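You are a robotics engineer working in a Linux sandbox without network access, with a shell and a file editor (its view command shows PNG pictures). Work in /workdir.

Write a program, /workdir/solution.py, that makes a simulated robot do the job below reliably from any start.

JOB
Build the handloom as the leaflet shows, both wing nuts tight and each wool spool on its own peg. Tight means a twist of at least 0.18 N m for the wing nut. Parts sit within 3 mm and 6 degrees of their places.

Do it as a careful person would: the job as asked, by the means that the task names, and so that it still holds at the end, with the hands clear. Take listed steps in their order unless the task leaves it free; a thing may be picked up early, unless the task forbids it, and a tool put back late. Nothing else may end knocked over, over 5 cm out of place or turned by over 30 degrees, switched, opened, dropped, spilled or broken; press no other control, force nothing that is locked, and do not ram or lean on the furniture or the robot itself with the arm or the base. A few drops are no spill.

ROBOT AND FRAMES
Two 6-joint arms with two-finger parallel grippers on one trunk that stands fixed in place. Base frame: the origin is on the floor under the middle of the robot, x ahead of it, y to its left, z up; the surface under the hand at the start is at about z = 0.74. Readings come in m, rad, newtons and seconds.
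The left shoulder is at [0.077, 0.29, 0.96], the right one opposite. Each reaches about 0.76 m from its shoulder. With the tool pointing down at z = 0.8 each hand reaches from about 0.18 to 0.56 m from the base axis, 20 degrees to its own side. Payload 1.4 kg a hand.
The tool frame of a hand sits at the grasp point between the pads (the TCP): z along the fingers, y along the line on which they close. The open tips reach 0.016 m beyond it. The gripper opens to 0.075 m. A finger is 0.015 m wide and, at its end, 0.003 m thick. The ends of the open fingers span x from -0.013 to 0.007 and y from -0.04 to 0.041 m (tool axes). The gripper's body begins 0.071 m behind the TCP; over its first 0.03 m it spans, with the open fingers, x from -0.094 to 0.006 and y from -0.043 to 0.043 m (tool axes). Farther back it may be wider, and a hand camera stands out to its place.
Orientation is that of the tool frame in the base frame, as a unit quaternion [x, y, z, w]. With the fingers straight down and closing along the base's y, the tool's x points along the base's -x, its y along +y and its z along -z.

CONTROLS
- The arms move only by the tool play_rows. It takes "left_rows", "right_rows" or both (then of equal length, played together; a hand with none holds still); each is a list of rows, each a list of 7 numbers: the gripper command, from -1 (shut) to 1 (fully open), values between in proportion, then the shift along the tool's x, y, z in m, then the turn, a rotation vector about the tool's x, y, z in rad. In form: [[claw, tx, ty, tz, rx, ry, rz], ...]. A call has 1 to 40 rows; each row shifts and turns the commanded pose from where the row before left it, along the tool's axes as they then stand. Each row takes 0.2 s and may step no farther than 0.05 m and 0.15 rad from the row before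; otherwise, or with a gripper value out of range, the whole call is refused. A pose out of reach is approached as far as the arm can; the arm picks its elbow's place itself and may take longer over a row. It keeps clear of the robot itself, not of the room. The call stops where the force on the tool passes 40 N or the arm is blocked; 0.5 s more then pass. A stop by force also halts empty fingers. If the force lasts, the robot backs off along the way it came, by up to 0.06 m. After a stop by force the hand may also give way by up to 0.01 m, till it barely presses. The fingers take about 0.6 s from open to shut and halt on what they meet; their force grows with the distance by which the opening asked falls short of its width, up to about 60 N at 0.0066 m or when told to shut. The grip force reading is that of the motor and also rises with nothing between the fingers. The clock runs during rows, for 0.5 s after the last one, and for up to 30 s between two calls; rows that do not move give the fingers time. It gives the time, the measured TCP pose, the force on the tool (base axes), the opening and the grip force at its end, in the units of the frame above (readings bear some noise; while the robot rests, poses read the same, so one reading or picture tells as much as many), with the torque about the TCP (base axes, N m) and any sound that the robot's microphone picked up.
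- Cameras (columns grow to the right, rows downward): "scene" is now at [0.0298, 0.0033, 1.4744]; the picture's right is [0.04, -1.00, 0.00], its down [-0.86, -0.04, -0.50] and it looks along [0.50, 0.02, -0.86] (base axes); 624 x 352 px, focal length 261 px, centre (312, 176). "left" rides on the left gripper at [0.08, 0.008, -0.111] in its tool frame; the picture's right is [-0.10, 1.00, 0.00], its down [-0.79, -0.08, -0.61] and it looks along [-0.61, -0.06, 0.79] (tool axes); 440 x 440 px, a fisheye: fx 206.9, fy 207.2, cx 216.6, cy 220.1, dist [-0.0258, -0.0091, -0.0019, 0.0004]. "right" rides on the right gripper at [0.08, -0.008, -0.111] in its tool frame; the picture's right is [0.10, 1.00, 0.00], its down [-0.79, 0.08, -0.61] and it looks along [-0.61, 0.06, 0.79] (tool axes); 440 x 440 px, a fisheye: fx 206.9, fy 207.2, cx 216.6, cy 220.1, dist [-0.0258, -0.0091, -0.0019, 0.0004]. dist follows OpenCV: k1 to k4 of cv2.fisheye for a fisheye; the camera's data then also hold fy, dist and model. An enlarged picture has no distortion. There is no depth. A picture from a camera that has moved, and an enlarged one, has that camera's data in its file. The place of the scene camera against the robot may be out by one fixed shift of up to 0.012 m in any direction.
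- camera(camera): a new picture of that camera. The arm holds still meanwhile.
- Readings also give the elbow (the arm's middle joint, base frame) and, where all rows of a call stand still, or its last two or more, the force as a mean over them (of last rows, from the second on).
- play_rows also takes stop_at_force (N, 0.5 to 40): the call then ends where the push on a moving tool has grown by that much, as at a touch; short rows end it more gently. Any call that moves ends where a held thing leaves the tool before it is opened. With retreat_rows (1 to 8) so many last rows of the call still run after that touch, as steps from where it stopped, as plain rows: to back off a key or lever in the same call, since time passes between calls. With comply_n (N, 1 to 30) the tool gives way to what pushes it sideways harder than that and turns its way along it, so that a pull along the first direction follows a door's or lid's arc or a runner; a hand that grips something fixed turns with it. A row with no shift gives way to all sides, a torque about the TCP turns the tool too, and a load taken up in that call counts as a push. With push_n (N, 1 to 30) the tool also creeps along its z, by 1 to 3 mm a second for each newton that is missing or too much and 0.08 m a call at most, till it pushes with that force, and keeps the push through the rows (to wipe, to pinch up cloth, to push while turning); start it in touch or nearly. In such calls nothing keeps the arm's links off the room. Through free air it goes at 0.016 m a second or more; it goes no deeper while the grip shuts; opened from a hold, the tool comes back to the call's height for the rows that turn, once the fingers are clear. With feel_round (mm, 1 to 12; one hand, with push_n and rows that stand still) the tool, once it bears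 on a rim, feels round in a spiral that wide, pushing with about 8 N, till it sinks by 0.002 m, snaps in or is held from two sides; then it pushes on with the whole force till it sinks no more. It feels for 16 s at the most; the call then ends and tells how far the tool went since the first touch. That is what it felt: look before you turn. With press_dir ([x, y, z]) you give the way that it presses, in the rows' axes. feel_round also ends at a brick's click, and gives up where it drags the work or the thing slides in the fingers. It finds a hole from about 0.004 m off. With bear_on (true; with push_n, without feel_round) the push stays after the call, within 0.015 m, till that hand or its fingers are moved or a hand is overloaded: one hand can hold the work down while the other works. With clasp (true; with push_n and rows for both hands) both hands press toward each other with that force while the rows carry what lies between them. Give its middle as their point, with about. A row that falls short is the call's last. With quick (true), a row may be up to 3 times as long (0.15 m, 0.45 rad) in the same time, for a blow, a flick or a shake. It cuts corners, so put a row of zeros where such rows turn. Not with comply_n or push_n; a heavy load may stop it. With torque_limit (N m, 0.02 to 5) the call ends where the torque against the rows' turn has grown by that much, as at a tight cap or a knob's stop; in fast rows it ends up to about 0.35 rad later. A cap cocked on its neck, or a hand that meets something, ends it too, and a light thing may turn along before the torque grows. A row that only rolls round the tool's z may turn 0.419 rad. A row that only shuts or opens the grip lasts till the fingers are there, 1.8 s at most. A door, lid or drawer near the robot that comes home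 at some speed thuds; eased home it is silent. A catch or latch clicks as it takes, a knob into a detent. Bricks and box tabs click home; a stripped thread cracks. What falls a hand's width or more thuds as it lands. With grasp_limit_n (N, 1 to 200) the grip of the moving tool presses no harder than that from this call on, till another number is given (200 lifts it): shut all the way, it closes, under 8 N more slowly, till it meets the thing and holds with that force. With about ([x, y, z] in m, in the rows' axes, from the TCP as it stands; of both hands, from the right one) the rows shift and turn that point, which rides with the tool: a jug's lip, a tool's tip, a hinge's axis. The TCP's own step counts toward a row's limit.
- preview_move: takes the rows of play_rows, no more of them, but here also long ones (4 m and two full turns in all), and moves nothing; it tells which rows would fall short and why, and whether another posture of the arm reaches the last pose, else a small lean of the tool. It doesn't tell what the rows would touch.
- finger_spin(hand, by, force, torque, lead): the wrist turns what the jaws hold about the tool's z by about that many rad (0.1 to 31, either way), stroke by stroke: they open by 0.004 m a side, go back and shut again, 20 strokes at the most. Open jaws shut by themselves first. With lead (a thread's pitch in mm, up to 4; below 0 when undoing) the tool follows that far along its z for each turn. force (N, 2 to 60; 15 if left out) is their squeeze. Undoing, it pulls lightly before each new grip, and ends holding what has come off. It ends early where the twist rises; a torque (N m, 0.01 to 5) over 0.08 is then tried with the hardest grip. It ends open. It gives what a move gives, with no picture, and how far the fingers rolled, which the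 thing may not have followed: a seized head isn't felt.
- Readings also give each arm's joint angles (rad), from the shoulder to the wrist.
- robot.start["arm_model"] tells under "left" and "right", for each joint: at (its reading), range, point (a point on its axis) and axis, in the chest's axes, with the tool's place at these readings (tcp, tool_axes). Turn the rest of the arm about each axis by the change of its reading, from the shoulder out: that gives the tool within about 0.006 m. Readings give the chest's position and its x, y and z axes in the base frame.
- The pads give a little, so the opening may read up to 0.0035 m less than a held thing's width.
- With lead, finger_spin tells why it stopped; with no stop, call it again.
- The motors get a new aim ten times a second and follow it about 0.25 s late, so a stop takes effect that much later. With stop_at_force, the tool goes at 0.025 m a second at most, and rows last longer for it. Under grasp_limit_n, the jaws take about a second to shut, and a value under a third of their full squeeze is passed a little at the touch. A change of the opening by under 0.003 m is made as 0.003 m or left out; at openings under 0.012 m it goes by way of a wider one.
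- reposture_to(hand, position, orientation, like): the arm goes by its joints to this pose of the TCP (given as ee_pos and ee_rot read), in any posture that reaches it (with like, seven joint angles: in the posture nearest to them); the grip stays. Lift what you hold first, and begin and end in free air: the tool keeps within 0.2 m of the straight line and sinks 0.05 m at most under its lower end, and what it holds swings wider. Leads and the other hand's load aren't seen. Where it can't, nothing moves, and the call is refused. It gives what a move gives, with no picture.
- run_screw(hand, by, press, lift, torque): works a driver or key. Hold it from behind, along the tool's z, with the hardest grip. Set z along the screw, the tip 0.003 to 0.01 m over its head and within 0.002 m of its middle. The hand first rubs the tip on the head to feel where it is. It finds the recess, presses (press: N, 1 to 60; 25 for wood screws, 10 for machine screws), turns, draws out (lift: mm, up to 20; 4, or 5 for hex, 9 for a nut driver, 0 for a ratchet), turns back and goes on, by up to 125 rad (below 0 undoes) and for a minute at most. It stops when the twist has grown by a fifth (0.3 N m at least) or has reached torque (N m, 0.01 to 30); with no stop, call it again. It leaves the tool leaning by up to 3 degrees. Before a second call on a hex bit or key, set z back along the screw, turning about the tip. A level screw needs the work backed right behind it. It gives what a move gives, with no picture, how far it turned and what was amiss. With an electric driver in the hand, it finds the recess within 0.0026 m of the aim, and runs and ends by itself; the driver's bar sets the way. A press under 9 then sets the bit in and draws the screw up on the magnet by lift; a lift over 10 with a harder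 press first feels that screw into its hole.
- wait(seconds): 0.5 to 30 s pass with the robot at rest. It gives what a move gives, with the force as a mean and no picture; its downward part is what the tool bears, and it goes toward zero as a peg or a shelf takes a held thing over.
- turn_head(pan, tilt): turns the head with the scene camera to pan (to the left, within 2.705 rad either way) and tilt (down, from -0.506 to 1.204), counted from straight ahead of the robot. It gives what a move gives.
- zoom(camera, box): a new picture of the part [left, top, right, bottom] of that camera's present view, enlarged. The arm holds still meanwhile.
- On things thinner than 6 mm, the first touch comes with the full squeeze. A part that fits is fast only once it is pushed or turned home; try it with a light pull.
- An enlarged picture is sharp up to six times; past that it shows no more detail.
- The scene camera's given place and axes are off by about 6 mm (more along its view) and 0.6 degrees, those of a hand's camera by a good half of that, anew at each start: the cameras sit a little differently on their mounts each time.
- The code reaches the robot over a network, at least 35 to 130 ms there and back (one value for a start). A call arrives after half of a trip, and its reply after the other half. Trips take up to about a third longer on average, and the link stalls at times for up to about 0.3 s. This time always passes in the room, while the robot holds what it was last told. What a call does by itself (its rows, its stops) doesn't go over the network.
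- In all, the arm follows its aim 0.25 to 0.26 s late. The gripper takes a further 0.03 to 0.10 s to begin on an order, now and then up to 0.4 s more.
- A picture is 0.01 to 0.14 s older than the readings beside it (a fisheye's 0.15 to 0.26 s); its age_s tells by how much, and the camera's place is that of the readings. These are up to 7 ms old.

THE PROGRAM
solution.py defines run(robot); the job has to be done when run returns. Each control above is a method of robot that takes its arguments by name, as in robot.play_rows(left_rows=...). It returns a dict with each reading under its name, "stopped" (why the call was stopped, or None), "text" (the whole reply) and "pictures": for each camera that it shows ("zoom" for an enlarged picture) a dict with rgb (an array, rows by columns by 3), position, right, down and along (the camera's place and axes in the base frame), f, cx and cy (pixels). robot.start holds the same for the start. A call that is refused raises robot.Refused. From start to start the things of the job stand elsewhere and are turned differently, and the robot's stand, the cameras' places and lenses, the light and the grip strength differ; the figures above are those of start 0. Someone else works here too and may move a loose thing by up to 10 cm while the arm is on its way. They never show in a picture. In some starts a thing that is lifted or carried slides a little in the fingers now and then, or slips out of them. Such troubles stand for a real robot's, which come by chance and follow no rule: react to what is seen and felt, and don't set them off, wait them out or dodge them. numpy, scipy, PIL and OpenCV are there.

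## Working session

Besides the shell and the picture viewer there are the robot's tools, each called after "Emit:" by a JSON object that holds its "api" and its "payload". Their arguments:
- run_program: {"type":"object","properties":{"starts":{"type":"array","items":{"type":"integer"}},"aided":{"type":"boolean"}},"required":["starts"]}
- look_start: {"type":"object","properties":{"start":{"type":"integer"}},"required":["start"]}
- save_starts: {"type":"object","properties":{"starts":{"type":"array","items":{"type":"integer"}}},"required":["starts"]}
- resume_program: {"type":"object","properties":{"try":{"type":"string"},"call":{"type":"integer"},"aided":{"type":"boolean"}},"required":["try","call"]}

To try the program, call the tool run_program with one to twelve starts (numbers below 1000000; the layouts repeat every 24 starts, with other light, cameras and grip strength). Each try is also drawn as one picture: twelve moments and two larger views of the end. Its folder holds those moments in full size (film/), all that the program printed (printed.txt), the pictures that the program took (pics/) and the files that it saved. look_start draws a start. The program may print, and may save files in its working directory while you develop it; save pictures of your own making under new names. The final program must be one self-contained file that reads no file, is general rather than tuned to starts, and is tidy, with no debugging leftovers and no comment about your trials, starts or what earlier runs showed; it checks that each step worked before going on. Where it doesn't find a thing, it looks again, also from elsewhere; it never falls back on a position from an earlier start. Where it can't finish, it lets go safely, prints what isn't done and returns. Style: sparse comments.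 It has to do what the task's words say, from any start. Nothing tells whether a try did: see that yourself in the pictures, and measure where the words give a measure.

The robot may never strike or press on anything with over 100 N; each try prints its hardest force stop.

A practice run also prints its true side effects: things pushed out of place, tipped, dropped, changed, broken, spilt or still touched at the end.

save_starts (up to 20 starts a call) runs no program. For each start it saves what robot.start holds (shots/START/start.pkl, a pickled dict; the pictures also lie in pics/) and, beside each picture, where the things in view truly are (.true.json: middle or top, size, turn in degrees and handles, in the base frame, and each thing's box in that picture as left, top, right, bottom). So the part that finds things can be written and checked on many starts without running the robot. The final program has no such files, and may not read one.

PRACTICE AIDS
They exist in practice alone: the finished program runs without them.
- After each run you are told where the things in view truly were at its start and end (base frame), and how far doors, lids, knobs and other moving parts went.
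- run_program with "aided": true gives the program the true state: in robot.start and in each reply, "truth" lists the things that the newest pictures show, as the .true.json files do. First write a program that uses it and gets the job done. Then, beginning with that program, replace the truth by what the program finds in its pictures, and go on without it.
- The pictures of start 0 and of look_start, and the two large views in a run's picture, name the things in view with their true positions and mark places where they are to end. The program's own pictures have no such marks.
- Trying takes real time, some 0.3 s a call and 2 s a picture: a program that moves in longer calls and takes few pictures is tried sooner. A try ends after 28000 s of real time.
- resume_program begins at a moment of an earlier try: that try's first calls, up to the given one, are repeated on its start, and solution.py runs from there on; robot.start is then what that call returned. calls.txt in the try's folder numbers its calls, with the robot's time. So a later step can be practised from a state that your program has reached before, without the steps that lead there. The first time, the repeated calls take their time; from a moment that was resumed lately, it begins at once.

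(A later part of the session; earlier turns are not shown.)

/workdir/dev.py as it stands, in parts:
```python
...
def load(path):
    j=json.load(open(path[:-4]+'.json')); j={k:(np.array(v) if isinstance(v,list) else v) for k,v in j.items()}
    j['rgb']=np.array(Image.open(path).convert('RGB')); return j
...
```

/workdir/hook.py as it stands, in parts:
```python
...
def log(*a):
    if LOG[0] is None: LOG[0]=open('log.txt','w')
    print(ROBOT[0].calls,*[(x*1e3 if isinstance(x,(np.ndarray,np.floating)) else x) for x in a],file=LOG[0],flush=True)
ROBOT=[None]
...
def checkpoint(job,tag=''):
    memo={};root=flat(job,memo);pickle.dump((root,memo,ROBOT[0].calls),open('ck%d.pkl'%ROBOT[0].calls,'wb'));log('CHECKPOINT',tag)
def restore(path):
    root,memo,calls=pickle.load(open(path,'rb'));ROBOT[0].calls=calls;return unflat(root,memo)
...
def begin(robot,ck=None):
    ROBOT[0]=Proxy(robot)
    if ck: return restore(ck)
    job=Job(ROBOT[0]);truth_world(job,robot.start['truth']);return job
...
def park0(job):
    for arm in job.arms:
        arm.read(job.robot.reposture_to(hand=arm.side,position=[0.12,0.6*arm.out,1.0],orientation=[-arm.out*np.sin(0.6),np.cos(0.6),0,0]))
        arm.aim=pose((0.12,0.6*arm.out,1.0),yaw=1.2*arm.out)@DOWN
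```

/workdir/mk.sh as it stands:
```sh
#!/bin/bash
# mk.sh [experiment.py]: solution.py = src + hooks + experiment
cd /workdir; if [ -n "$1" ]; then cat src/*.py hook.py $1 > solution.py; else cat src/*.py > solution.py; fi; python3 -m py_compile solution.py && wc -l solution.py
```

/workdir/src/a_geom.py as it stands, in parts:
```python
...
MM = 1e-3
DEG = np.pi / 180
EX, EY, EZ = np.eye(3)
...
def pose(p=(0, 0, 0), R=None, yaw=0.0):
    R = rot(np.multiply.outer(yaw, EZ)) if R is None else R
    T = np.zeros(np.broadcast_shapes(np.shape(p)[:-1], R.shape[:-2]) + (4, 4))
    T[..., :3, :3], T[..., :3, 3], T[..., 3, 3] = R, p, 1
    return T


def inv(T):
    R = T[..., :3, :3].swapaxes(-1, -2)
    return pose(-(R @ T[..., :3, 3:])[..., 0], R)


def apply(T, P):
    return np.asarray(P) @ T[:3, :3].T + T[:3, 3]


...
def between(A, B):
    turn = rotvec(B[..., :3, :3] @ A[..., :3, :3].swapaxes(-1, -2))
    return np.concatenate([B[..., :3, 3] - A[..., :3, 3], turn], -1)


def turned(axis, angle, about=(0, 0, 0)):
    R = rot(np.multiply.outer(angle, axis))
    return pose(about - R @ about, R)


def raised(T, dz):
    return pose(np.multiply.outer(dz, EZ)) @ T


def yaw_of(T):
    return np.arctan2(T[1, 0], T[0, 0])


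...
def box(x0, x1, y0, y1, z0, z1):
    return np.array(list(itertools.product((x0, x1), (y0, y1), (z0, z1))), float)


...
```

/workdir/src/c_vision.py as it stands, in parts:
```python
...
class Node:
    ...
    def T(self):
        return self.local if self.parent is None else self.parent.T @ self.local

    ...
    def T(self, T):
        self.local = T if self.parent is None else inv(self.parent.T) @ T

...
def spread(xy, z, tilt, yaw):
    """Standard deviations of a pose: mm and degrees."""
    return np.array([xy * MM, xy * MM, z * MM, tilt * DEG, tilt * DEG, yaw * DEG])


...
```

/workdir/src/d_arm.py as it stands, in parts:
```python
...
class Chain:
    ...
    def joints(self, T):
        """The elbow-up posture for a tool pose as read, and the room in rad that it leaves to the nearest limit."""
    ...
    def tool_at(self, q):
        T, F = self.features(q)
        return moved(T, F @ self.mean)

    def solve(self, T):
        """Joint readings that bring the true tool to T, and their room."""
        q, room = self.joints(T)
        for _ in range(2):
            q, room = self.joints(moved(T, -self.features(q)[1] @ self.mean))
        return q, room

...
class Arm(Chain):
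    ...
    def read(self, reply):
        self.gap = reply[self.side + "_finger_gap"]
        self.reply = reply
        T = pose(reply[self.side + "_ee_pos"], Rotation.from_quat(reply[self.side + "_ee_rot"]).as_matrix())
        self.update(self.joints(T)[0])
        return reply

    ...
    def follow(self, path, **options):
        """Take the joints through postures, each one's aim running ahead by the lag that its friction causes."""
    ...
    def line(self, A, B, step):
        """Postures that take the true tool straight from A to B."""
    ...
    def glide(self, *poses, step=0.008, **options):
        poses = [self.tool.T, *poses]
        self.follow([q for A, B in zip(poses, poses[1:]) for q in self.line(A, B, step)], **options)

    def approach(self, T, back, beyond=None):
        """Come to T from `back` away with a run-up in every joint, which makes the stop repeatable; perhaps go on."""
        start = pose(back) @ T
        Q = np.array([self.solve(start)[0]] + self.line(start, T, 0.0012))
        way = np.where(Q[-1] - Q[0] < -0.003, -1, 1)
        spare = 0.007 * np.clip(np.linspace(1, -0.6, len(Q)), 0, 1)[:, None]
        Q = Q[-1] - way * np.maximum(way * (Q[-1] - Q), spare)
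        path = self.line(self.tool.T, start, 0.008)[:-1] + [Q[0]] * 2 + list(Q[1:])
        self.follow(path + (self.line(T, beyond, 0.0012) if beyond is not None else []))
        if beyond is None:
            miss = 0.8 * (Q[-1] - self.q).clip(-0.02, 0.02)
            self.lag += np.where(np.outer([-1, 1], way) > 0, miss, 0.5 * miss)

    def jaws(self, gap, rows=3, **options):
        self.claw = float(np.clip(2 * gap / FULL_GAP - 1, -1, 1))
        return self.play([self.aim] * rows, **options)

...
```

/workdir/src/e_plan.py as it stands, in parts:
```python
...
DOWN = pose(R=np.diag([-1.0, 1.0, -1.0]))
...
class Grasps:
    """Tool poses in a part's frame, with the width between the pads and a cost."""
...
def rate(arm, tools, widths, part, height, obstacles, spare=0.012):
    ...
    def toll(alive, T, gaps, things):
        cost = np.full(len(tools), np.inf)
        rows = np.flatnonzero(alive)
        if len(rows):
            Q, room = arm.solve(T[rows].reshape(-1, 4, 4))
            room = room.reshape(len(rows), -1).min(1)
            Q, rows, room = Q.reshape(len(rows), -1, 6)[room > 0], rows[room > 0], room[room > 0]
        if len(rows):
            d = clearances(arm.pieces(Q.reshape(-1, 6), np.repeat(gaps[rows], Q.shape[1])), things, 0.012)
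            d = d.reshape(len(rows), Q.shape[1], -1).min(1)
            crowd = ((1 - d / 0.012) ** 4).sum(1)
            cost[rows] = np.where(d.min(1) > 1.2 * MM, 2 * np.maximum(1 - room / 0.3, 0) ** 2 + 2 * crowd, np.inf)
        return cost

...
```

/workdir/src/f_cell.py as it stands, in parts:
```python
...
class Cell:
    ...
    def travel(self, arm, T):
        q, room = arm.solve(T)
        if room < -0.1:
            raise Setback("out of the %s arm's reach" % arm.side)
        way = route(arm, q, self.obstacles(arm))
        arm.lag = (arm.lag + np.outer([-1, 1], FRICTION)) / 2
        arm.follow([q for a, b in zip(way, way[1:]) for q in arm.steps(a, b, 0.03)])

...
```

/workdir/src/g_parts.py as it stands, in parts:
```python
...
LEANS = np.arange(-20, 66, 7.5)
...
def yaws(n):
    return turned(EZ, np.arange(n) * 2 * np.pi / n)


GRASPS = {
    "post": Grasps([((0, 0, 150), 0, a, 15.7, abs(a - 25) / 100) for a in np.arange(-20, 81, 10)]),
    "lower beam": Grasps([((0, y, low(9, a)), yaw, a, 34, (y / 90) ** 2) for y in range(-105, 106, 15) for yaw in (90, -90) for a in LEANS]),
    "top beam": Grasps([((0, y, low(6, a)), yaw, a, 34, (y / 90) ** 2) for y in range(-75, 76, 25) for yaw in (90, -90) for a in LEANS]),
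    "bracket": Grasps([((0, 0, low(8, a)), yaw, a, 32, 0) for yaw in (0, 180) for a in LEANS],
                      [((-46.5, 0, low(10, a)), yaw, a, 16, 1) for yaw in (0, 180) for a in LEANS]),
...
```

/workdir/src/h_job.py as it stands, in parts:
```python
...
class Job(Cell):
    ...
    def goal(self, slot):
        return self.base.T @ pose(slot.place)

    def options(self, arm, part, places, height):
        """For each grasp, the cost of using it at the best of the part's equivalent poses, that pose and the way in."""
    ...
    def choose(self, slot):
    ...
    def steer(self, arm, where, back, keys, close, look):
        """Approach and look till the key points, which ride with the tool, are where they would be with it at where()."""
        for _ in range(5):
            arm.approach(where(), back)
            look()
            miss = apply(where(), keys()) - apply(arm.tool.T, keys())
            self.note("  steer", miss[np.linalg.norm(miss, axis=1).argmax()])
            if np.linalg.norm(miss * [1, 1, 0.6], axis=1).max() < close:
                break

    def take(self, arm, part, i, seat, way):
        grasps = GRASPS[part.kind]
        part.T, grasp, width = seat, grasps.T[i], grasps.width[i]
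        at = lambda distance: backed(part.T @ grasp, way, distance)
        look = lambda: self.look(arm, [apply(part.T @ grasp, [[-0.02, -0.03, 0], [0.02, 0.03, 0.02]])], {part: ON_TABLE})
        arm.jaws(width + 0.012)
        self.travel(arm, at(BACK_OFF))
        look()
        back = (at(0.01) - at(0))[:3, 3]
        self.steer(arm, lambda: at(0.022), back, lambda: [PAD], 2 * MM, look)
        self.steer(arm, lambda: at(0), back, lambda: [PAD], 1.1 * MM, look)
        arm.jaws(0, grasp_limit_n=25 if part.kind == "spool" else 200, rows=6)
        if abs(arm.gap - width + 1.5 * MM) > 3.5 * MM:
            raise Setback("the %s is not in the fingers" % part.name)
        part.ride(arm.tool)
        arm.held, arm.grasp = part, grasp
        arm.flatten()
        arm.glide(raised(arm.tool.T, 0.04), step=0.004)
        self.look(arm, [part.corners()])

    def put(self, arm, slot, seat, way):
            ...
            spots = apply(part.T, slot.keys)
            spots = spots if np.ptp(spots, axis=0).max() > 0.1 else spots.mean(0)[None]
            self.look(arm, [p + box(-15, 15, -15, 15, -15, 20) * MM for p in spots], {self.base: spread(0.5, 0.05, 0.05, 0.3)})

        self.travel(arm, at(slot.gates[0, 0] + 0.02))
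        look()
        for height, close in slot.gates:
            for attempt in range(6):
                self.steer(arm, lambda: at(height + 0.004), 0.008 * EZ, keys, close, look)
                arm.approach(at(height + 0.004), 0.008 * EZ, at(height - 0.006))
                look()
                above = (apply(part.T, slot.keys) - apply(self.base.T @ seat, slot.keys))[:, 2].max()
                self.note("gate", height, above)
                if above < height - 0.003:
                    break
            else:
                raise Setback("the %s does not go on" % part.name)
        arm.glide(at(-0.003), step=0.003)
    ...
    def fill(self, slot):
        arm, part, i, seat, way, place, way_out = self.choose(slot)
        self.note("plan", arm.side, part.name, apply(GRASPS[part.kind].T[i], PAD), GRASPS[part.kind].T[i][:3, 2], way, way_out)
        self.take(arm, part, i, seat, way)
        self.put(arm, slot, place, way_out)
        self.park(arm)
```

Emit:
{"api": "run_program", "payload": {"starts": [0,1,2,3,5,7,9,11], "aided": true}}

```text
start 0: the program ran to its end; ended at 126 s after 77 calls; force stops 0; side effects: none; picture: runs/022_start0/film.png
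truly, at the start (base frame, m): loom post middle [0.454, -0.19, 0.846], turned -90.0 degrees; forked bracket middle [0.488, 0.186, 0.756], turned -136.0 degrees; loom post middle [0.526, -0.19, 0.846], turned -90.0 degrees; forked bracket middle [0.446, 0.342, 0.756], turned 96.0 degrees; thick lower beam middle [0.528, 0.01, 0.765], turned -90.0 degrees; heddle rod middle [0.405, -0.309, 0.761], turned 0.0 degrees; dark top beam middle [0.458, 0.01, 0.762], turned -90.0 degrees; red wool spool middle [0.417, 0.285, 0.771], turned -95.0 degrees; blue wool spool middle [0.287, 0.35, 0.771], turned 112.0 degrees; cream wool spool middle [0.527, 0.345, 0.771], turned -80.0 degrees; orange wool spool middle [0.316, 0.278, 0.771], turned 155.0 degrees; wing nut middle [0.269, -0.184, 0.756], turned 97.0 degrees; wing nut middle [0.337, -0.199, 0.756], turned -147.0 degrees; loom base middle [0.33, 0.01, 0.774], turned -90.0 degrees; blue tray middle [0.405, 0.01, 0.753], turned -90.0 degrees; loom leaflet middle [0.71, 0.019, 0.873], turned -91.0 degrees
truly, at the end (base frame, m): loom post middle [0.454, -0.19, 0.846], turned -90.0 degrees; forked bracket middle [0.488, 0.186, 0.756], turned -136.0 degrees; loom post middle [0.526, -0.19, 0.846], turned -90.0 degrees; forked bracket middle [0.446, 0.342, 0.756], turned 96.0 degrees; thick lower beam middle [0.528, 0.01, 0.765], turned -90.0 degrees; heddle rod middle [0.405, -0.309, 0.761], turned 0.0 degrees; dark top beam middle [0.458, 0.01, 0.762], turned -90.0 degrees; red wool spool middle [0.417, 0.285, 0.771], turned -95.0 degrees; blue wool spool middle [0.287, 0.35, 0.771], turned 112.0 degrees; cream wool spool middle [0.527, 0.345, 0.771], turned -80.0 degrees; orange wool spool middle [0.316, 0.278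, 0.771], turned 155.0 degrees; wing nut middle [0.269, -0.184, 0.756], turned 97.0 degrees; wing nut middle [0.337, -0.199, 0.756], turned -147.0 degrees; loom base middle [0.33, 0.01, 0.774], turned -90.0 degrees; blue tray middle [0.405, 0.01, 0.753], turned -90.0 degrees

start 1: the program ran to its end; ended at 131 s after 77 calls; force stops 0; side effects: none; picture: runs/022_start1/film.png
truly, at the start (base frame, m): loom post middle [0.554, -0.29, 0.846], turned -90.0 degrees; forked bracket middle [0.589, 0.097, 0.756], turned -88.0 degrees; loom post middle [0.626, -0.29, 0.846], turned -90.0 degrees; forked bracket middle [0.584, 0.197, 0.756], turned 89.0 degrees; thick lower beam middle [0.628, -0.09, 0.765], turned -90.0 degrees; heddle rod middle [0.505, -0.409, 0.761], turned 0.0 degrees; dark top beam middle [0.558, -0.09, 0.762], turned -90.0 degrees; red wool spool middle [0.454, 0.093, 0.771], turned -155.0 degrees; blue wool spool middle [0.359, 0.108, 0.771], turned 104.0 degrees; cream wool spool middle [0.354, 0.222, 0.771], turned -59.0 degrees; orange wool spool middle [0.497, 0.256, 0.771], turned 134.0 degrees; wing nut middle [0.503, -0.32, 0.756], turned -28.0 degrees; wing nut middle [0.482, -0.51, 0.75], turned 68.0 degrees; loom base middle [0.43, -0.09, 0.774], turned -90.0 degrees; blue tray middle [0.505, -0.09, 0.753], turned -90.0 degrees
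truly, at the end (base frame, m): loom post middle [0.554, -0.29, 0.846], turned -90.0 degrees; forked bracket middle [0.589, 0.097, 0.756], turned -88.0 degrees; loom post middle [0.626, -0.29, 0.846], turned -90.0 degrees; forked bracket middle [0.584, 0.197, 0.756], turned 89.0 degrees; thick lower beam middle [0.628, -0.09, 0.765], turned -90.0 degrees; heddle rod middle [0.505, -0.409, 0.761], turned 0.0 degrees; dark top beam middle [0.558, -0.09, 0.762], turned -90.0 degrees; red wool spool middle [0.454, 0.093, 0.771], turned -155.0 degrees; blue wool spool middle [0.359, 0.108, 0.771], turned 104.0 degrees; cream wool spool middle [0.354, 0.222, 0.771], turned -59.0 degrees; orange wool spool middle [0.497, 0.256, 0.771], turned 134.0 degrees; wing nut middle [0.503, -0.32, 0.756], turned -28.0 degrees; wing nut middle [0.482, -0.51, 0.75], turned 68.0 degrees; loom base middle [0.43, -0.09, 0.774], turned -90.0 degrees; blue tray middle [0.505, -0.09, 0.753], turned -90.0 degrees

start 2: the program ran to its end; ended at 139 s after 77 calls; force stops 0; side effects: none; picture: runs/022_start2/film.png
truly, at the start (base frame, m): loom post middle [0.504, -0.24, 0.846], turned -90.0 degrees; forked bracket middle [0.357, 0.291, 0.756], turned -88.0 degrees; loom post middle [0.576, -0.24, 0.846], turned -90.0 degrees; forked bracket middle [0.586, 0.277, 0.756], turned 84.0 degrees; thick lower beam middle [0.578, -0.04, 0.765], turned -90.0 degrees; heddle rod middle [0.455, -0.359, 0.761], turned 0.0 degrees; dark top beam middle [0.508, -0.04, 0.762], turned -90.0 degrees; red wool spool middle [0.559, 0.171, 0.771], turned -108.0 degrees; blue wool spool middle [0.369, 0.204, 0.771], turned 172.0 degrees; cream wool spool middle [0.453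, 0.184, 0.771], turned -150.0 degrees; orange wool spool middle [0.259, 0.166, 0.765], turned 146.0 degrees; wing nut middle [0.308, -0.284, 0.756], turned -46.0 degrees; wing nut middle [0.582, -0.308, 0.756], turned 109.0 degrees
truly, at the end (base frame, m): loom post middle [0.504, -0.24, 0.846], turned -90.0 degrees; forked bracket middle [0.357, 0.291, 0.756], turned -88.0 degrees; loom post middle [0.576, -0.24, 0.846], turned -90.0 degrees; forked bracket middle [0.586, 0.277, 0.756], turned 84.0 degrees; thick lower beam middle [0.578, -0.04, 0.765], turned -90.0 degrees; heddle rod middle [0.455, -0.359, 0.761], turned 0.0 degrees; dark top beam middle [0.508, -0.04, 0.762], turned -90.0 degrees; red wool spool middle [0.559, 0.171, 0.771], turned -108.0 degrees; blue wool spool middle [0.369, 0.204, 0.771], turned 172.0 degrees; cream wool spool middle [0.453, 0.184, 0.771], turned -150.0 degrees; orange wool spool middle [0.259, 0.166, 0.765], turned 146.0 degrees; wing nut middle [0.308, -0.284, 0.756], turned -46.0 degrees; wing nut middle [0.582, -0.308, 0.756], turned 109.0 degrees; loom base middle [0.38, -0.04, 0.774], turned -90.0 degrees; blue tray middle [0.455, -0.04, 0.753], turned -90.0 degrees

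start 3: the program ran to its end; ended at 159 s after 77 calls; force stops 0; side effects: none; picture: runs/022_start3/film.png
truly, at the start (base frame, m): loom post middle [0.568, -0.154, 0.846], turned -90.0 degrees; forked bracket middle [0.55, 0.239, 0.756], turned -2.0 degrees; loom post middle [0.64, -0.154, 0.846], turned -90.0 degrees; forked bracket middle [0.64, 0.307, 0.756], turned -126.0 degrees; thick lower beam middle [0.642, 0.046, 0.765], turned -90.0 degrees; heddle rod middle [0.519, -0.273, 0.761], turned 0.0 degrees; dark top beam middle [0.572, 0.046, 0.762], turned -90.0 degrees; red wool spool middle [0.313, 0.097, 0.765], turned 169.0 degrees; blue wool spool middle [0.314, 0.33, 0.765], turned 27.0 degrees; cream wool spool middle [0.445, 0.329, 0.771], turned -63.0 degrees; orange wool spool middle [0.429, 0.264, 0.771], turned -33.0 degrees; wing nut middle [0.324, -0.123, 0.75], turned 71.0 degrees; wing nut middle [0.559, -0.225, 0.756], turned 159.0 degrees; loom base middle [0.444, 0.046, 0.774], turned -90.0 degrees; blue tray middle [0.519, 0.046, 0.753], turned -90.0 degrees
truly, at the end (base frame, m): loom post middle [0.568, -0.154, 0.846], turned -90.0 degrees; forked bracket middle [0.55, 0.239, 0.756], turned -2.0 degrees; loom post middle [0.64, -0.154, 0.846], turned -90.0 degrees; forked bracket middle [0.64, 0.307, 0.756], turned -126.0 degrees; thick lower beam middle [0.642, 0.046, 0.765], turned -90.0 degrees; heddle rod middle [0.519, -0.273, 0.761], turned 0.0 degrees; dark top beam middle [0.572, 0.046, 0.762], turned -90.0 degrees; red wool spool middle [0.313, 0.097, 0.765], turned 169.0 degrees; blue wool spool middle [0.314, 0.33, 0.765], turned 27.0 degrees; cream wool spool middle [0.445, 0.329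, 0.771], turned -63.0 degrees; orange wool spool middle [0.429, 0.264, 0.771], turned -33.0 degrees; wing nut middle [0.324, -0.123, 0.75], turned 71.0 degrees; wing nut middle [0.559, -0.225, 0.756], turned 159.0 degrees; loom base middle [0.444, 0.046, 0.774], turned -90.0 degrees; blue tray middle [0.519, 0.046, 0.753], turned -90.0 degrees

start 5: the program ran to its end; ended at 130 s after 77 calls; force stops 0; side effects: none; picture: runs/022_start5/film.png
truly, at the start (base frame, m): loom post middle [0.504, -0.19, 0.846], turned -90.0 degrees; forked bracket middle [0.507, 0.215, 0.756], turned 175.0 degrees; loom post middle [0.576, -0.19, 0.846], turned -90.0 degrees; forked bracket middle [0.367, 0.334, 0.756], turned -170.0 degrees; thick lower beam middle [0.578, 0.01, 0.765], turned -90.0 degrees; heddle rod middle [0.455, -0.309, 0.761], turned 0.0 degrees; dark top beam middle [0.508, 0.01, 0.762], turned -90.0 degrees; red wool spool middle [0.381, 0.231, 0.771], turned -159.0 degrees; blue wool spool middle [0.261, 0.204, 0.765], turned -117.0 degrees; cream wool spool middle [0.311, 0.306, 0.771], turned 180.0 degrees; orange wool spool middle [0.261, -0.05, 0.765], turned 113.0 degrees; wing nut middle [0.344, -0.176, 0.756], turned -170.0 degrees; wing nut middle [0.25, -0.176, 0.75], turned 81.0 degrees; loom base middle [0.38, 0.01, 0.774], turned -90.0 degrees; blue tray middle [0.455, 0.01, 0.753], turned -90.0 degrees
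truly, at the end (base frame, m): loom post middle [0.504, -0.19, 0.846], turned -90.0 degrees; forked bracket middle [0.507, 0.215, 0.756], turned 175.0 degrees; loom post middle [0.576, -0.19, 0.846], turned -90.0 degrees; forked bracket middle [0.367, 0.334, 0.756], turned -170.0 degrees; thick lower beam middle [0.578, 0.01, 0.765], turned -90.0 degrees; heddle rod middle [0.455, -0.309, 0.761], turned 0.0 degrees; dark top beam middle [0.508, 0.01, 0.762], turned -90.0 degrees; red wool spool middle [0.381, 0.231, 0.771], turned -159.0 degrees; blue wool spool middle [0.261, 0.204, 0.765], turned -117.0 degrees; cream wool spool middle [0.311, 0.306, 0.771], turned 180.0 degrees; orange wool spool middle [0.261, -0.05, 0.765], turned 113.0 degrees; wing nut middle [0.344, -0.176, 0.756], turned -170.0 degrees; wing nut middle [0.25, -0.176, 0.75], turned 81.0 degrees; loom base middle [0.38, 0.01, 0.774], turned -90.0 degrees; blue tray middle [0.455, 0.01, 0.753], turned -90.0 degrees

start 7: the program ran to its end; ended at 142 s after 77 calls; force stops 0; side effects: none; picture: runs/022_start7/film.png
truly, at the start (base frame, m): loom post middle [0.504, -0.29, 0.846], turned -90.0 degrees; forked bracket middle [0.468, 0.109, 0.756], turned 73.0 degrees; loom post middle [0.576, -0.29, 0.846], turned -90.0 degrees; forked bracket middle [0.513, 0.233, 0.756], turned -144.0 degrees; thick lower beam middle [0.578, -0.09, 0.765], turned -90.0 degrees; heddle rod middle [0.455, -0.409, 0.761], turned 0.0 degrees; dark top beam middle [0.508, -0.09, 0.762], turned -90.0 degrees; red wool spool middle [0.442, 0.235, 0.771], turned -175.0 degrees; blue wool spool middle [0.306, 0.2, 0.771], turned 131.0 degrees; cream wool spool middle [0.383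, 0.187, 0.771], turned 100.0 degrees; orange wool spool middle [0.323, 0.131, 0.771], turned 47.0 degrees; wing nut middle [0.304, -0.329, 0.756], turned 104.0 degrees; wing nut middle [0.539, -0.361, 0.756], turned -54.0 degrees; loom base middle [0.38, -0.09, 0.774], turned -90.0 degrees; blue tray middle [0.455, -0.09, 0.753], turned -90.0 degrees
truly, at the end (base frame, m): loom post middle [0.504, -0.29, 0.846], turned -90.0 degrees; forked bracket middle [0.468, 0.109, 0.756], turned 73.0 degrees; loom post middle [0.576, -0.29, 0.846], turned -90.0 degrees; forked bracket middle [0.513, 0.233, 0.756], turned -144.0 degrees; thick lower beam middle [0.578, -0.09, 0.765], turned -90.0 degrees; heddle rod middle [0.455, -0.409, 0.761], turned 0.0 degrees; dark top beam middle [0.508, -0.09, 0.762], turned -90.0 degrees; red wool spool middle [0.442, 0.235, 0.771], turned -175.0 degrees; blue wool spool middle [0.306, 0.2, 0.771], turned 131.0 degrees; cream wool spool middle [0.383, 0.187, 0.771], turned 100.0 degrees; orange wool spool middle [0.323, 0.131, 0.771], turned 47.0 degrees; wing nut middle [0.304, -0.329, 0.756], turned 104.0 degrees; wing nut middle [0.539, -0.361, 0.756], turned -54.0 degrees; loom base middle [0.38, -0.09, 0.774], turned -90.0 degrees; blue tray middle [0.455, -0.09, 0.753], turned -90.0 degrees

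start 9: the program ran to its end; ended at 124 s after 77 calls; force stops 0; side effects: none; picture: runs/022_start9/film.png
truly, at the start (base frame, m): loom post middle [0.504, -0.24, 0.846], turned -90.0 degrees; forked bracket middle [0.564, 0.297, 0.756], turned -99.0 degrees; loom post middle [0.576, -0.24, 0.846], turned -90.0 degrees; forked bracket middle [0.492, 0.277, 0.756], turned 171.0 degrees; thick lower beam middle [0.578, -0.04, 0.765], turned -90.0 degrees; heddle rod middle [0.455, -0.359, 0.761], turned 0.0 degrees; dark top beam middle [0.508, -0.04, 0.762], turned -90.0 degrees; red wool spool middle [0.314, 0.242, 0.771], turned 145.0 degrees; blue wool spool middle [0.459, 0.154, 0.771], turned -158.0 degrees; cream wool spool middle [0.433, 0.306, 0.771], turned -17.0 degrees; orange wool spool middle [0.703, 0.231, 0.765], turned 99.0 degrees; wing nut middle [0.431, -0.503, 0.75], turned -14.0 degrees; wing nut middle [0.264, -0.243, 0.75], turned -45.0 degrees; brass weight of 500 g middle [0.55, 0.75, 0.779], turned 90.0 degrees
truly, at the end (base frame, m): loom post middle [0.504, -0.24, 0.846], turned -90.0 degrees; forked bracket middle [0.564, 0.297, 0.756], turned -99.0 degrees; loom post middle [0.576, -0.24, 0.846], turned -90.0 degrees; forked bracket middle [0.492, 0.277, 0.756], turned 171.0 degrees; thick lower beam middle [0.578, -0.04, 0.765], turned -90.0 degrees; heddle rod middle [0.455, -0.359, 0.761], turned 0.0 degrees; dark top beam middle [0.508, -0.04, 0.762], turned -90.0 degrees; red wool spool middle [0.314, 0.242, 0.771], turned 145.0 degrees; blue wool spool middle [0.459, 0.154, 0.771], turned -158.0 degrees; cream wool spool middle [0.433, 0.306, 0.771], turned -17.0 degrees; orange wool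 spool middle [0.703, 0.231, 0.765], turned 99.0 degrees; wing nut middle [0.431, -0.503, 0.75], turned -14.0 degrees; wing nut middle [0.264, -0.243, 0.75], turned -45.0 degrees; loom base middle [0.38, -0.04, 0.774], turned -90.0 degrees; blue tray middle [0.455, -0.04, 0.753], turned -90.0 degrees

start 11: the program ran to its end; ended at 65 s after 31 calls; force stops 0; side effects: none; picture: runs/022_start11/film.png
truly, at the start (base frame, m): loom post middle [0.554, -0.29, 0.846], turned -90.0 degrees; forked bracket middle [0.58, 0.107, 0.756], turned -30.0 degrees; loom post middle [0.626, -0.29, 0.846], turned -90.0 degrees; forked bracket middle [0.566, 0.246, 0.756], turned -78.0 degrees; thick lower beam middle [0.628, -0.09, 0.765], turned -90.0 degrees; heddle rod middle [0.505, -0.409, 0.761], turned 0.0 degrees; dark top beam middle [0.558, -0.09, 0.762], turned -90.0 degrees; red wool spool middle [0.505, 0.131, 0.771], turned 28.0 degrees; blue wool spool middle [0.42, 0.083, 0.771], turned -118.0 degrees; cream wool spool middle [0.427, 0.18, 0.771], turned -146.0 degrees; orange wool spool middle [0.704, 0.215, 0.765], turned 32.0 degrees; wing nut middle [0.478, -0.368, 0.756], turned 3.0 degrees; wing nut middle [0.401, -0.517, 0.75], turned -41.0 degrees; loom base middle [0.43, -0.09, 0.774], turned -90.0 degrees; blue tray middle [0.505, -0.09, 0.753], turned -90.0 degrees
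truly, at the end (base frame, m): loom post middle [0.554, -0.29, 0.846], turned -90.0 degrees; forked bracket middle [0.58, 0.107, 0.756], turned -30.0 degrees; loom post middle [0.626, -0.29, 0.846], turned -90.0 degrees; forked bracket middle [0.566, 0.246, 0.756], turned -78.0 degrees; thick lower beam middle [0.628, -0.09, 0.765], turned -90.0 degrees; heddle rod middle [0.505, -0.409, 0.761], turned 0.0 degrees; dark top beam middle [0.558, -0.09, 0.762], turned -90.0 degrees; red wool spool middle [0.505, 0.131, 0.771], turned 28.0 degrees; blue wool spool middle [0.42, 0.083, 0.771], turned -118.0 degrees; cream wool spool middle [0.427, 0.18, 0.771], turned -146.0 degrees; orange wool spool middle [0.704, 0.215, 0.765], turned 32.0 degrees; wing nut middle [0.478, -0.368, 0.756], turned 3.0 degrees; wing nut middle [0.401, -0.517, 0.75], turned -41.0 degrees; loom base middle [0.43, -0.09, 0.774], turned -90.0 degrees; blue tray middle [0.505, -0.09, 0.753], turned -90.0 degrees; loom leaflet middle [0.814, -0.108, 0.873], turned -87.0 degrees
EXC Refused('row 1 steps farther than a row can; nothing moved')
```

```bash
cd /workdir && cat > /tmp/an.py <<'EOF'
import pickle,numpy as np
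np.set_printoptions(precision=1,suppress=True,linewidth=170)
V={0:(6,12,1,1),1:(6,8,1,2),2:(6,20,1,3),3:(10,12,2,5),5:(4,5,1,1),7:(10,20,2,2),9:(3,12,1,1)}
for s,v in V.items():
    out=pickle.load(open(f'runs/022_start{s}/out.pkl','rb'));print(s,v,'t',np.mean([o[6] for o in out]))
    for k in range(3):
        o=[x for x in out if x[0]==k];way=o[0][1];J=o[0][4]
        m1=np.array([x[2] for x in o]);m2=np.array([x[3] for x in o])
        print('  mean',m1.mean(0)*way*1e3,'sd',m1.std(0)*1e3,'tool sd',(m1@J[:3].T).std(0)*1e3,'| down d mean',((m2-m1)@J[:3].T).mean(0)*1e3,'sd',(m2@J[:3].T).std(0)*1e3)
EOF
./py /tmp/an.py
```

```text
0 (6, 12, 1, 1) t 1.326633056004842
  mean [1.9 1.8 3.3 1.6 2.2 2.6] sd [ 2.4  3.4 10.6  8.   1.9  3.5] tool sd [1.2 0.8 1.9] | down d mean [1.  0.3 0.4] sd [0.9 0.8 0.6]
  mean [-0.5 -2.6  7.  -1.4 -0.8  1.6] sd [2.4 6.5 9.3 5.7 2.  2.9] tool sd [1.3 0.9 2.1] | down d mean [1.7 0.5 1.2] sd [0.9 0.9 1. ]
  mean [-0.9 -0.5 -1.8 -3.3  0.4 -0.1] sd [4.4 5.1 6.1 2.8 2.2 5.7] tool sd [1.4 1.3 0.8] | down d mean [ 0.3 -0.2  0. ] sd [0.9 1.  0.6]
1 (6, 8, 1, 2) t 1.302671664290958
  mean [ 0.9  2.6 -0.8 -1.7  1.6  0.6] sd [1.8 3.5 6.2 4.5 2.4 2.9] tool sd [0.6 0.8 1.5] | down d mean [ 0.4 -0.1  0.6] sd [0.4 0.6 0.6]
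  mean [ 1.3 -3.   2.3 -2.2  1.3  1.6] sd [1.6 3.  4.1 4.3 2.6 2.5] tool sd [0.9 0.7 1.9] | down d mean [ 1.5  0.3 -0. ] sd [0.6 0.4 1.4]
  mean [-0.1 -2.   0.7 -1.4  0.2  0.4] sd [2.2 3.1 3.2 3.  2.6 2.8] tool sd [0.6 0.5 0.5] | down d mean [ 0.6 -0.4 -0.2] sd [0.6 0.6 0.4]
2 (6, 20, 1, 3) t 1.337187045150333
  mean [2.1 0.5 4.3 1.1 2.3 1.6] sd [3.9 5.3 6.4 3.1 2.7 3.5] tool sd [1.  1.3 1.1] | down d mean [ 1.2 -0.4  0.6] sd [0.5 0.8 0.5]
  mean [ 2.2  4.6 -2.9 -3.1  2.1  2.9] sd [ 3.9  8.  10.7  7.9  4.4  3.8] tool sd [1.7 1.4 1.9] | down d mean [ 1.2 -0.3  1.1] sd [0.8 0.6 0.9]
  mean [-1.7 -0.2  4.8  4.   0.7 -1.4] sd [2.6 3.6 5.7 3.9 1.7 3.8] tool sd [1.  0.7 1. ] | down d mean [ 0.9 -0.2  0.4] sd [0.7 0.5 0.4]
3 (10, 12, 2, 5) t 1.4058303833007812
  mean [0.8 1.6 0.9 0.5 2.9 1.1] sd [1.7 2.5 4.9 2.7 2.1 2.9] tool sd [0.6 0.6 0.7] | down d mean [ 0.7 -0.2  0.6] sd [0.5 0.4 0.5]
  mean [ 1.2  3.2 -0.  -1.   2.7  2.2] sd [1.8 2.8 6.5 5.9 2.2 2.1] tool sd [0.5 0.7 1.8] | down d mean [ 0.7 -0.2  0.4] sd [0.4 0.5 0.9]
  mean [ 1.6 -1.3 -0.3 -0.6  4.2  4.2] sd [2.6 2.2 2.3 1.5 2.1 2.1] tool sd [0.6 0.6 0.5] | down d mean [ 0.1 -0.4 -0.5] sd [0.3 0.5 0.7]
5 (4, 5, 1, 1) t 1.3388862676090665
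  mean [ 0.5 -2.5  4.9 -0.3  1.9 -1.4] sd [0.7 5.1 3.9 3.1 2.  2.4] tool sd [0.4 0.4 1.4] | down d mean [0.8 0.2 0.1] sd [0.4 0.5 1.2]
  mean [ 0.4 -6.   4.3 -1.5 -0.5 -0.1] sd [1.4 7.1 5.  4.6 2.4 2. ] tool sd [0.5 0.7 2.5] | down d mean [ 0.9  0.3 -0.1] sd [0.3 0.5 2. ]
  mean [-0.7 -1.6  3.1 -2.6  1.2 -1.5] sd [1.9 2.4 1.5 1.9 2.6 2.8] tool sd [0.5 0.5 0.6] | down d mean [ 0.8 -0.2  0.1] sd [0.4 0.4 0.3]
7 (10, 20, 2, 2) t 1.4274124105771382
  mean [ 0.6  0.8 -1.1  1.2  5.5  2.6] sd [0.8 2.2 4.3 2.7 2.1 2.2] tool sd [0.5 0.4 1.3] | down d mean [ 0.  -0.3 -0.3] sd [0.3 0.4 0.3]
  mean [ 0.9  1.8 -0.3 -1.   6.1  0.9] sd [1.6 3.2 3.8 3.5 3.1 1.4] tool sd [0.3 0.5 1.6] | down d mean [ 0.5 -0.   0.1] sd [0.3 0.4 0.8]
  mean [ 0.9 -5.   1.6  3.5  7.8  5.1] sd [1.2 2.2 1.9 1.4 1.5 1.6] tool sd [0.6 0.4 0.3] | down d mean [ 0.1 -0.1 -0.1] sd [0.3 0.4 0.3]
9 (3, 12, 1, 1) t 1.2982892394065857
  mean [ 0.2  0.5  2.7 -0.3  0.3  0.1] sd [2.1 4.  6.  6.  1.7 4.2] tool sd [0.8 0.5 1.3] | down d mean [0.8 0.2 0.6] sd [0.6 0.5 0.8]
  mean [ 1.5  1.5 -0.7 -3.3  2.2 -0.8] sd [2.2 5.7 5.2 5.6 3.1 1.8] tool sd [0.8 1.1 2.3] | down d mean [ 1.   0.2 -0. ] sd [0.7 0.7 1.3]
  mean [ 1.8 -2.8  1.7 -2.7  2.9  2. ] sd [1.9 1.3 2.8 2.  1.5 2.7] tool sd [0.6 0.5 0.7] | down d mean [ 0.9 -0.4 -0.1] sd [0.3 0.6 0.7]
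```

```bash
cd /workdir && python3 - <<'EOF'
import re
p='src/d_arm.py';s=open(p).read()
a=s.index("    def approach(self, T, back, beyond=None):");b=s.index("    def jaws(")
s=s[:a]+'''    def approach(self, T, back):
        """Come to T from `back` away with a run-up in every joint, which makes the stop repeatable."""
        start = pose(back) @ T
        Q = np.array([self.solve(start)[0]] + self.line(start, T, 0.0026))
        way = np.where(Q[-1] - Q[0] < -0.003, -1, 1)
        spare = 0.007 * np.clip(np.linspace(1, -0.6, len(Q)), 0, 1)[:, None]
        Q = Q[-1] - way * np.maximum(way * (Q[-1] - Q), spare)
        self.follow(self.line(self.tool.T, start, 0.008)[:-1] + [Q[0]] * 2 + list(Q[1:]))
        miss = 0.55 * (Q[-1] - self.q).clip(-0.02, 0.02)
        self.lag += np.where(np.outer([-1, 1], way) > 0, miss, 0.5 * miss)

'''+s[b:]
open(p,'w').write(s)
p='src/h_job.py';s=open(p).read()
s=s.replace("miss * [1, 1, 0.6]","miss * [1, 1, 0.35]")
s=s.replace("back = (at(0.01) - at(0))[:3, 3]","back = (at(0.014) - at(0))[:3, 3]")
s=s.replace("""0.008 * EZ, keys, close, look)
                arm.approach(at(height + 0.004), 0.008 * EZ, at(height - 0.006))""","""0.014 * EZ, keys, close, look)
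                arm.glide(at(height - 0.007), step=0.002)""")
open(p,'w').write(s)
EOF
cat > x/e6.py <<'EOF'
@guarded
def run(robot):
    job=begin(robot,'/workdir/runs/021_start0/ck321.pkl');park0(job)
    job.fill(job.slots[6]);checkpoint(job,'top beam')
    slot=job.slots[8]
    GRASPS['nut']=Grasps([((0,0,7.6),0,0,17,0)])
    arm,part,i,seat,way,place,way_out=job.choose(slot)
    log('plan',arm.side,part.p,place[:3,0])
    job.take(arm,part,i,seat,way);checkpoint(job,'nut held')
    seat=inv(job.base.T)@place
    at=lambda dz:raised(job.base.T@seat,dz)@inv(part.local)
    look=lambda:job.look(arm,[part.p+box(-20,20,-20,20,-15,20)*MM],{job.base:spread(0.5,0.05,0.05,0.3)})
    job.travel(arm,at(0.035));look()
    job.steer(arm,lambda:at(0.018),0.014*EZ,lambda:apply(part.local,slot.keys),0.5*MM,look)
    checkpoint(job,'nut over stud')
    arm.glide(at(0.010),step=0.002);look();log('nut at',apply(inv(job.base.T),part.p))
    checkpoint(job,'nut on stud')
EOF
./mk.sh x/e6.py
```

```text
1257 solution.py
```

Emit:
{"api": "resume_program", "payload": {"try": "021_start0", "call": 321, "aided": true}}

```text
start 0: the program ran to its end; ended at 597 s after 74 calls; force stops 0; side effects: none; picture: runs/023_start0/film.png
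truly, at the start (base frame, m): loom post middle [0.454, -0.19, 0.846], turned -90.0 degrees; forked bracket middle [0.488, 0.186, 0.756], turned -136.0 degrees; loom post middle [0.526, -0.19, 0.846], turned -90.0 degrees; forked bracket middle [0.446, 0.342, 0.756], turned 96.0 degrees; thick lower beam middle [0.528, 0.01, 0.765], turned -90.0 degrees; heddle rod middle [0.405, -0.309, 0.761], turned 0.0 degrees; dark top beam middle [0.458, 0.01, 0.762], turned -90.0 degrees; red wool spool middle [0.417, 0.285, 0.771], turned -95.0 degrees; blue wool spool middle [0.287, 0.35, 0.771], turned 112.0 degrees; cream wool spool middle [0.527, 0.345, 0.771], turned -80.0 degrees; orange wool spool middle [0.316, 0.278, 0.771], turned 155.0 degrees; wing nut middle [0.269, -0.184, 0.756], turned 97.0 degrees; wing nut middle [0.337, -0.199, 0.756], turned -147.0 degrees; loom base middle [0.33, 0.01, 0.774], turned -90.0 degrees; blue tray middle [0.405, 0.01, 0.753], turned -90.0 degrees; loom leaflet middle [0.71, 0.019, 0.873], turned -91.0 degrees
truly, at the end (base frame, m): loom post middle [0.37, -0.09, 0.851], turned 0.0 degrees; forked bracket middle [0.353, -0.09, 0.867], turned -90.0 degrees; loom post middle [0.37, 0.11, 0.851], turned 0.0 degrees; forked bracket middle [0.446, 0.342, 0.756], turned 96.0 degrees; thick lower beam middle [0.37, 0.01, 0.799], turned -90.0 degrees; heddle rod middle [0.405, -0.309, 0.761], turned 0.0 degrees; dark top beam middle [0.371, 0.012, 0.93], turned -90.0 degrees; red wool spool middle [0.417, 0.285, 0.771], turned -95.0 degrees; blue wool spool middle [0.287, 0.35, 0.771], turned 112.0 degrees; cream wool spool middle [0.527, 0.345, 0.771], turned -80.0 degrees; orange wool spool middle [0.316, 0.278, 0.771],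 turned 155.0 degrees; wing nut middle [0.269, -0.184, 0.756], turned 97.0 degrees; wing nut middle [0.337, -0.199, 0.756], turned -147.0 degrees
EXC Setback('no way to bring the right wing nut')
```

```bash
cd /workdir; cut -c1-230 runs/023_start0/log.txt | head -70
```

```text
323 plan left dark top beam [0.   0.   8.36] [   0.   -642.79 -766.04] 0 0
325   move l 31 miss [-2.9  1.2  1.1  0.3  0.1 -0.1] F [-3.1, 1.19, 1.95] gap 45.9
327 look l agree 0.87 tool [ 0.6 -0.5  1.2 -0.2 -0.2  0. ] dark top beam 367/0.99 d[ 2.1  0.6 -0.5 -0.4 -0.1  0.2]  1.7s
328   move l 10 miss [-1.1 -0.2  2.3 -0.1 -0.  -0.2] F [-4.39, 2.77, 1.91] gap 45.9
330 look l agree 0.87 tool [-0.5 -0.3 -0.4  0.1  0.2  0.1] dark top beam 373/0.99 d[-0.5  0.1 -0.1  0.1  0.   0.2]  1.3s
330   steer [ 2.78 -0.07 -2.73]
331   move l 9 miss [-0.7 -0.2  1.2  0.1  0.2  0.1] F [-4.32, 2.92, 1.77] gap 45.9
333 look l agree 0.87 tool [ 0.  -1.  -0.1  0.  -0.  -0.1] dark top beam 379/0.98 d[-0.1 -1.   0.   0.1  0.  -0.1]  1.5s
333   steer [ 2.76 -0.35 -1.94]
334   move l 9 miss [-0.6  0.6  0.6  0.1  0.1 -0. ] F [-5.22, 3.34, 1.89] gap 45.9
336 look l agree 0.87 tool [-0.2 -0.8 -0.1  0.   0.1 -0. ] dark top beam 376/0.99 d[-0.  -0.6 -0.1  0.   0.  -0. ]  1.3s
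336   steer [ 2.58 -1.02 -1.47]
337   move l 9 miss [ 0.7 -0.2  0.9 -0.  -0.1 -0. ] F [-2.73, 2.25, 1.98] gap 45.9
339 look l agree 0.86 tool [ 0.  -0.3  0.2 -0.   0.   0. ] dark top beam 376/0.99 d[-0.1 -0.4 -0.2  0.   0.   0. ]  1.3s
339   steer [ 1.08 -0.55 -1.64]
340   move l 9 miss [-0.3  0.1  0.3 -0.1 -0.1 -0.1] F [-2.7, 2.52, 1.66] gap 45.9
342 look l agree 0.87 tool [-0.6  0.  -0.1  0.1 -0.  -0.2] dark top beam 307/0.97 d[-0.7  0.1  0.   0.   0.  -0.2]  1.3s
342   steer [ 2.12 -0.53 -1.01]
343   move l 9 miss [-0.2 -1.2  1.1 -0.  -0.1  0.1] F [-4.05, 2.81, 2.03] gap 45.9
345 look l agree 0.88 tool [ 0.1  0.4  0.2  0.  -0.1 -0. ] dark top beam 309/0.99 d[ 0.2  0.3  0.1  0.  -0.1 -0. ]  1.2s
345   steer [ 2.05  0.66 -1.63]
346   move l 9 miss [-0.1  0.9 -1.   0.   0.   0.2] F [-2.85, 2.06, 2.11] gap 45.9
348 look l agree 0.87 tool [-0.6  0.2  0.   0.   0.1 -0.1] dark top beam 304/0.96 d[-0.5 -0.   0.  -0.  -0.  -0. ]  1.2s
348   steer [ 2.05 -1.68  0.44]
349   move l 9 miss [-0.6  0.2 -1.1 -0.1  0.3 -0.3] F [-5.14, 3.47, 1.81] gap 45.9
351 look l agree 0.88 tool [ 1.3  0.4  0.2  0.  -0.1  0.2] dark top beam 307/0.97 d[1.2 0.7 0.4 0.  0.  0.2]  1.6s
351   steer [ 2.51 -0.54  0.57]
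352   move l 9 miss [ 1.   0.1  0.2  0.1  0.1 -0. ] F [-4.52, 2.95, 2.22] gap 45.9
354 look l agree 0.89 tool [-0.5  0.   0.1  0.   0.1 -0.1] dark top beam 306/0.97 d[-1.3  0.   0.   0.   0.  -0.1]  1.2s
354   steer [-0.04 -0.48 -0.89]
356   move l 11 miss [-3.5  1.5 -8.7  0.5  0.8 -0. ] F [-0.68, 0.72, -4.22] gap 33.3
358 look l agree 0.90 tool [-0.4 -0.3 -1.9 -0.1  0.2 -0.2]  held 258/0.97 d[-0.6 -0.   1.3  0.   0.2 -0. ] est-true [ 0.2 -0.7 -1.2] tilt 0.8/1 1.7s
359   move l 11 miss [-1.7  2.5 -4.1  0.4  0.6  0.1] F [-0.74, 1.57, 0.83] gap 33.3
362 look l agree 0.94 tool [ 0.7  0.1  0.7 -0.1 -0.2  0. ] base 0/0.00 d[0. 0. 0. 0. 0. 0.] held 389/0.97 d[-0.3 -0.  -0.1  0.  -0.2  0. ] est-true [ 0.8  0.2 -1.4] tilt 0.2/0 2.1s
363   move l 8 miss [-1.3  2.2 -4.1  0.4  0.6  0. ] F [1.61, 0.28, 1.76] gap 33.3
366 look l agree 0.94 tool [-0.2  0.  -0.1  0.   0.  -0. ] base 0/0.00 d[0. 0. 0. 0. 0. 0.] held 388/0.97 d[-0. -0.  0.  0.  0.  0.] est-true [ 1.1  0.  -1.4] tilt 0.7/1 1.9s
366   steer [ 3.71 -2.9   4.22]
367   move l 10 miss [-0.  -0.1 -1.6  0.3  0.3  0.2] F [0.76, 0.88, 1.53] gap 33.3
370 look l agree 0.93 tool [-0.1 -0.   0.  -0.   0.  -0. ] base 0/0.00 d[0. 0. 0. 0. 0. 0.] held 388/0.97 d[-0.  0.  0. -0. -0. -0.] est-true [ 0.6 -0.3 -0.8] tilt 0.3/1 2.0s
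370   steer [ 2.34 -0.58  0.48]
371   move l 9 miss [ 0.   0.3 -2.2  0.1  0.3 -0.2] F [1.83, -0.13, 1.55] gap 33.3
374 look l agree 0.92 tool [-0.   0.1 -0.   0.  -0.  -0. ] base 0/0.00 d[0. 0. 0. 0. 0. 0.] held 388/0.96 d[-0.  0. -0. -0.  0. -0.] est-true [ 0.6  0.1 -0.7] tilt 0.1/0 1.9s
374   steer [ 2.28 -0.96  1.94]
375   move l 9 miss [-0.1  1.5 -2.2  0.4  0.3  0.4] F [2.02, 0.16, 1.75] gap 33.3
378 look l agree 0.94 tool [-0.1  0.2 -0.1  0.   0.  -0. ] base 0/0.00 d[0. 0. 0. 0. 0. 0.] held 389/0.97 d[-0. -0.  0.  0. -0.  0.] est-true [ 0.6  0.6 -1.4] tilt 0.3/1 2.0s
378   steer [ 2.76 -2.45  0.98]
379   move l 9 miss [-0.2 -1.5  1.3 -0.1 -0.   0. ] F [1.37, 0.19, 1.6] gap 33.3
382 look l agree 0.92 tool [ 0.1 -0.2  0.3 -0.  -0.  -0. ] base 0/0.00 d[0. 0. 0. 0. 0. 0.] held 388/0.96 d[ 0.  0.  0.  0.  0. -0.] est-true [ 0.7  0.3 -0.9] tilt 0.3/0 1.9s
382   steer [ 1.91  0.95 -2.3 ]
383   move l 7 miss [ 1.6  1.1  2.   0.  -0.3  0.2] F [0.18, -0.37, 1.96] gap 33.3
386 look l agree 0.93 tool [-1.2 -1.3 -0.  -0.   0.1 -0.3] base 0/0.00 d[0. 0. 0. 0. 0. 0.] held 389/0.97 d[-0.  0. -0. -0. -0. -0.] est-true [ 1.3  0.4 -1.1] tilt 0.4/0 1.8s
386 gate 30.0 25.83952063919115
387   move l 10 miss [ 1.9  0.9  3.4 -0.3 -0.8 -0. ] F [-1.0, -0.23, 2.74] gap 33.3
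390 look l agree 0.91 tool [-0.  -0.2  0.3  0.  -0.   0. ] base 0/0.00 d[-0.1 -0.1 -0.   0.  -0.  -0.4] held 354/0.97 d[ 0. -0. -0. -0. -0.  0.] est-true [ 1.   0.4 -0.4] tilt 1.0/1 2.2s
390 down [0.51 1.47 1.45]
392   move l 10 miss [ 0.8 -1.4 -1.4 -0.3 -0.2  0.2] F [-0.31, -1.02, -3.34] gap 47.3
394 look l agree 0.93 tool [-0.4  0.2 -0.2  0.2  0.  -0. ] base 228/0.94 d[-2.1 -0.4  0.  -0.   0.  -0. ] | dark top beam 292/0.97 d[-0.6  1.2  1.6 -0.2  0.5  0.5]  1.2s
395   move l 30 miss [-3.   1.3 -0.4  0.5 -0.2  0.2] F [-0.25, -2.66, -1.44] gap 47.3
395 CHECKPOINT top beam
395 Traceback (most recent call last):
  File "solution.py", line 1233, in run
    try: f(robot)
         ~^^^^^^^
  File "solution.py", line 1247, in run
    arm,part,i,seat,way,place,way_out=job.choose(slot)
                                      ~~~~~~~~~~^^^^^^
  File "solution.py", line 1042, in choose
    raise Setback("no way to bring the %s" % slot.name)
<run_path>.Setback: no way to bring the right wing nut
```

```bash
cd /workdir && python3 - <<'EOF'
p='src/d_arm.py';s=open(p).read()
s=s.replace('''    def solve(self, T):
        """Joint readings that bring the true tool to T, and their room."""
        q, room = self.joints(T)
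        for _ in range(2):''','''    def solve(self, T, rounds=7):
        """Joint readings that bring the true tool to T, and their room."""
        q, room = self.joints(T)
        for _ in range(rounds):''')
open(p,'w').write(s)
p='src/e_plan.py';s=open(p).read()
s=s.replace("arm.solve(T[rows].reshape(-1, 4, 4))","arm.solve(T[rows].reshape(-1, 4, 4), 3)")
open(p,'w').write(s)
EOF
cat >> dev.py <<'EOF'
class _R: calls=0
def ck(path):
    ROBOT[0]=_R();return restore(path)
EOF
cat > /tmp/t.py <<'EOF'
from dev import *
job=ck('runs/023_start0/ck395.pkl')
arm=job.arms[0]
T=pose((0.458,0.01,0.78),yaw=-np.pi/2)@turned(EY,-40*DEG)@DOWN
for r in (2,3,5,7,12): print(r,between(T,arm.tool_at(arm.solve(T,r)[0]))[:3]*1e3)
arm=job.arms[1];slot=job.slots[8]
for part in job.parts:
    if part.kind=='nut':
        print(part.p,yaw_of(part.T)/DEG)
        print(' put',job.options(arm,part,job.goal(slot)@yaws(24),0.024)[0])
        print(' take',job.options(arm,part,part.T@yaws(2),0.04)[0])
print(LEANS)
for yaw in range(-180,180,30):
    print(yaw,[round(float(arm.solve(job.goal(slot)@pose((0,0,0.03),yaw=yaw*DEG)@turned(EY,-l*DEG)@DOWN)[1]),2) for l in (0,10,20,30,45)])
EOF
./py /tmp/t.py
```

```text
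2 [-0.03  0.02  0.07]
3 [-0.03  0.02  0.08]
5 [-0.03  0.02  0.08]
7 [-0.03  0.02  0.08]
12 [-0.03  0.02  0.08]
[ 0.27 -0.18  0.75] 96.999999999986
 put [inf inf inf inf inf inf inf inf inf inf inf inf]
 take [2.08 2.09 2.28 3.   2.23 2.16 2.1  2.1  2.15 2.2   inf  inf]
[ 0.34 -0.2   0.75] -147.0000000000228
 put [inf inf inf inf inf inf inf inf inf inf inf inf]
 take [ inf  inf  inf 3.2  2.12 2.11 2.1  2.36 3.25  inf  inf  inf]
[-20.  -12.5  -5.    2.5  10.   17.5  25.   32.5  40.   47.5  55.   62.5]
-180 [-0.53, -0.59, -0.66, -0.74, -0.86]
-150 [-1.12, -1.13, -1.14, -1.16, -1.18]
-120 [-0.73, -0.78, -0.83, -0.88, -0.97]
-90 [-0.16, -0.24, -0.33, -0.43, -0.6]
-60 [0.21, 0.18, 0.13, 0.05, -0.1]
-30 [0.17, 0.27, 0.35, 0.42, 0.51]
0 [0.14, 0.34, 0.53, 0.71, 0.87]
30 [0.13, 0.37, 0.61, 0.84, 0.74]
60 [0.14, 0.36, 0.57, 0.79, 0.8]
90 [0.17, 0.3, 0.43, 0.55, 0.67]
120 [0.2, 0.22, 0.22, 0.2, 0.13]
150 [0.03, -0.06, -0.15, -0.26, -0.45]
```

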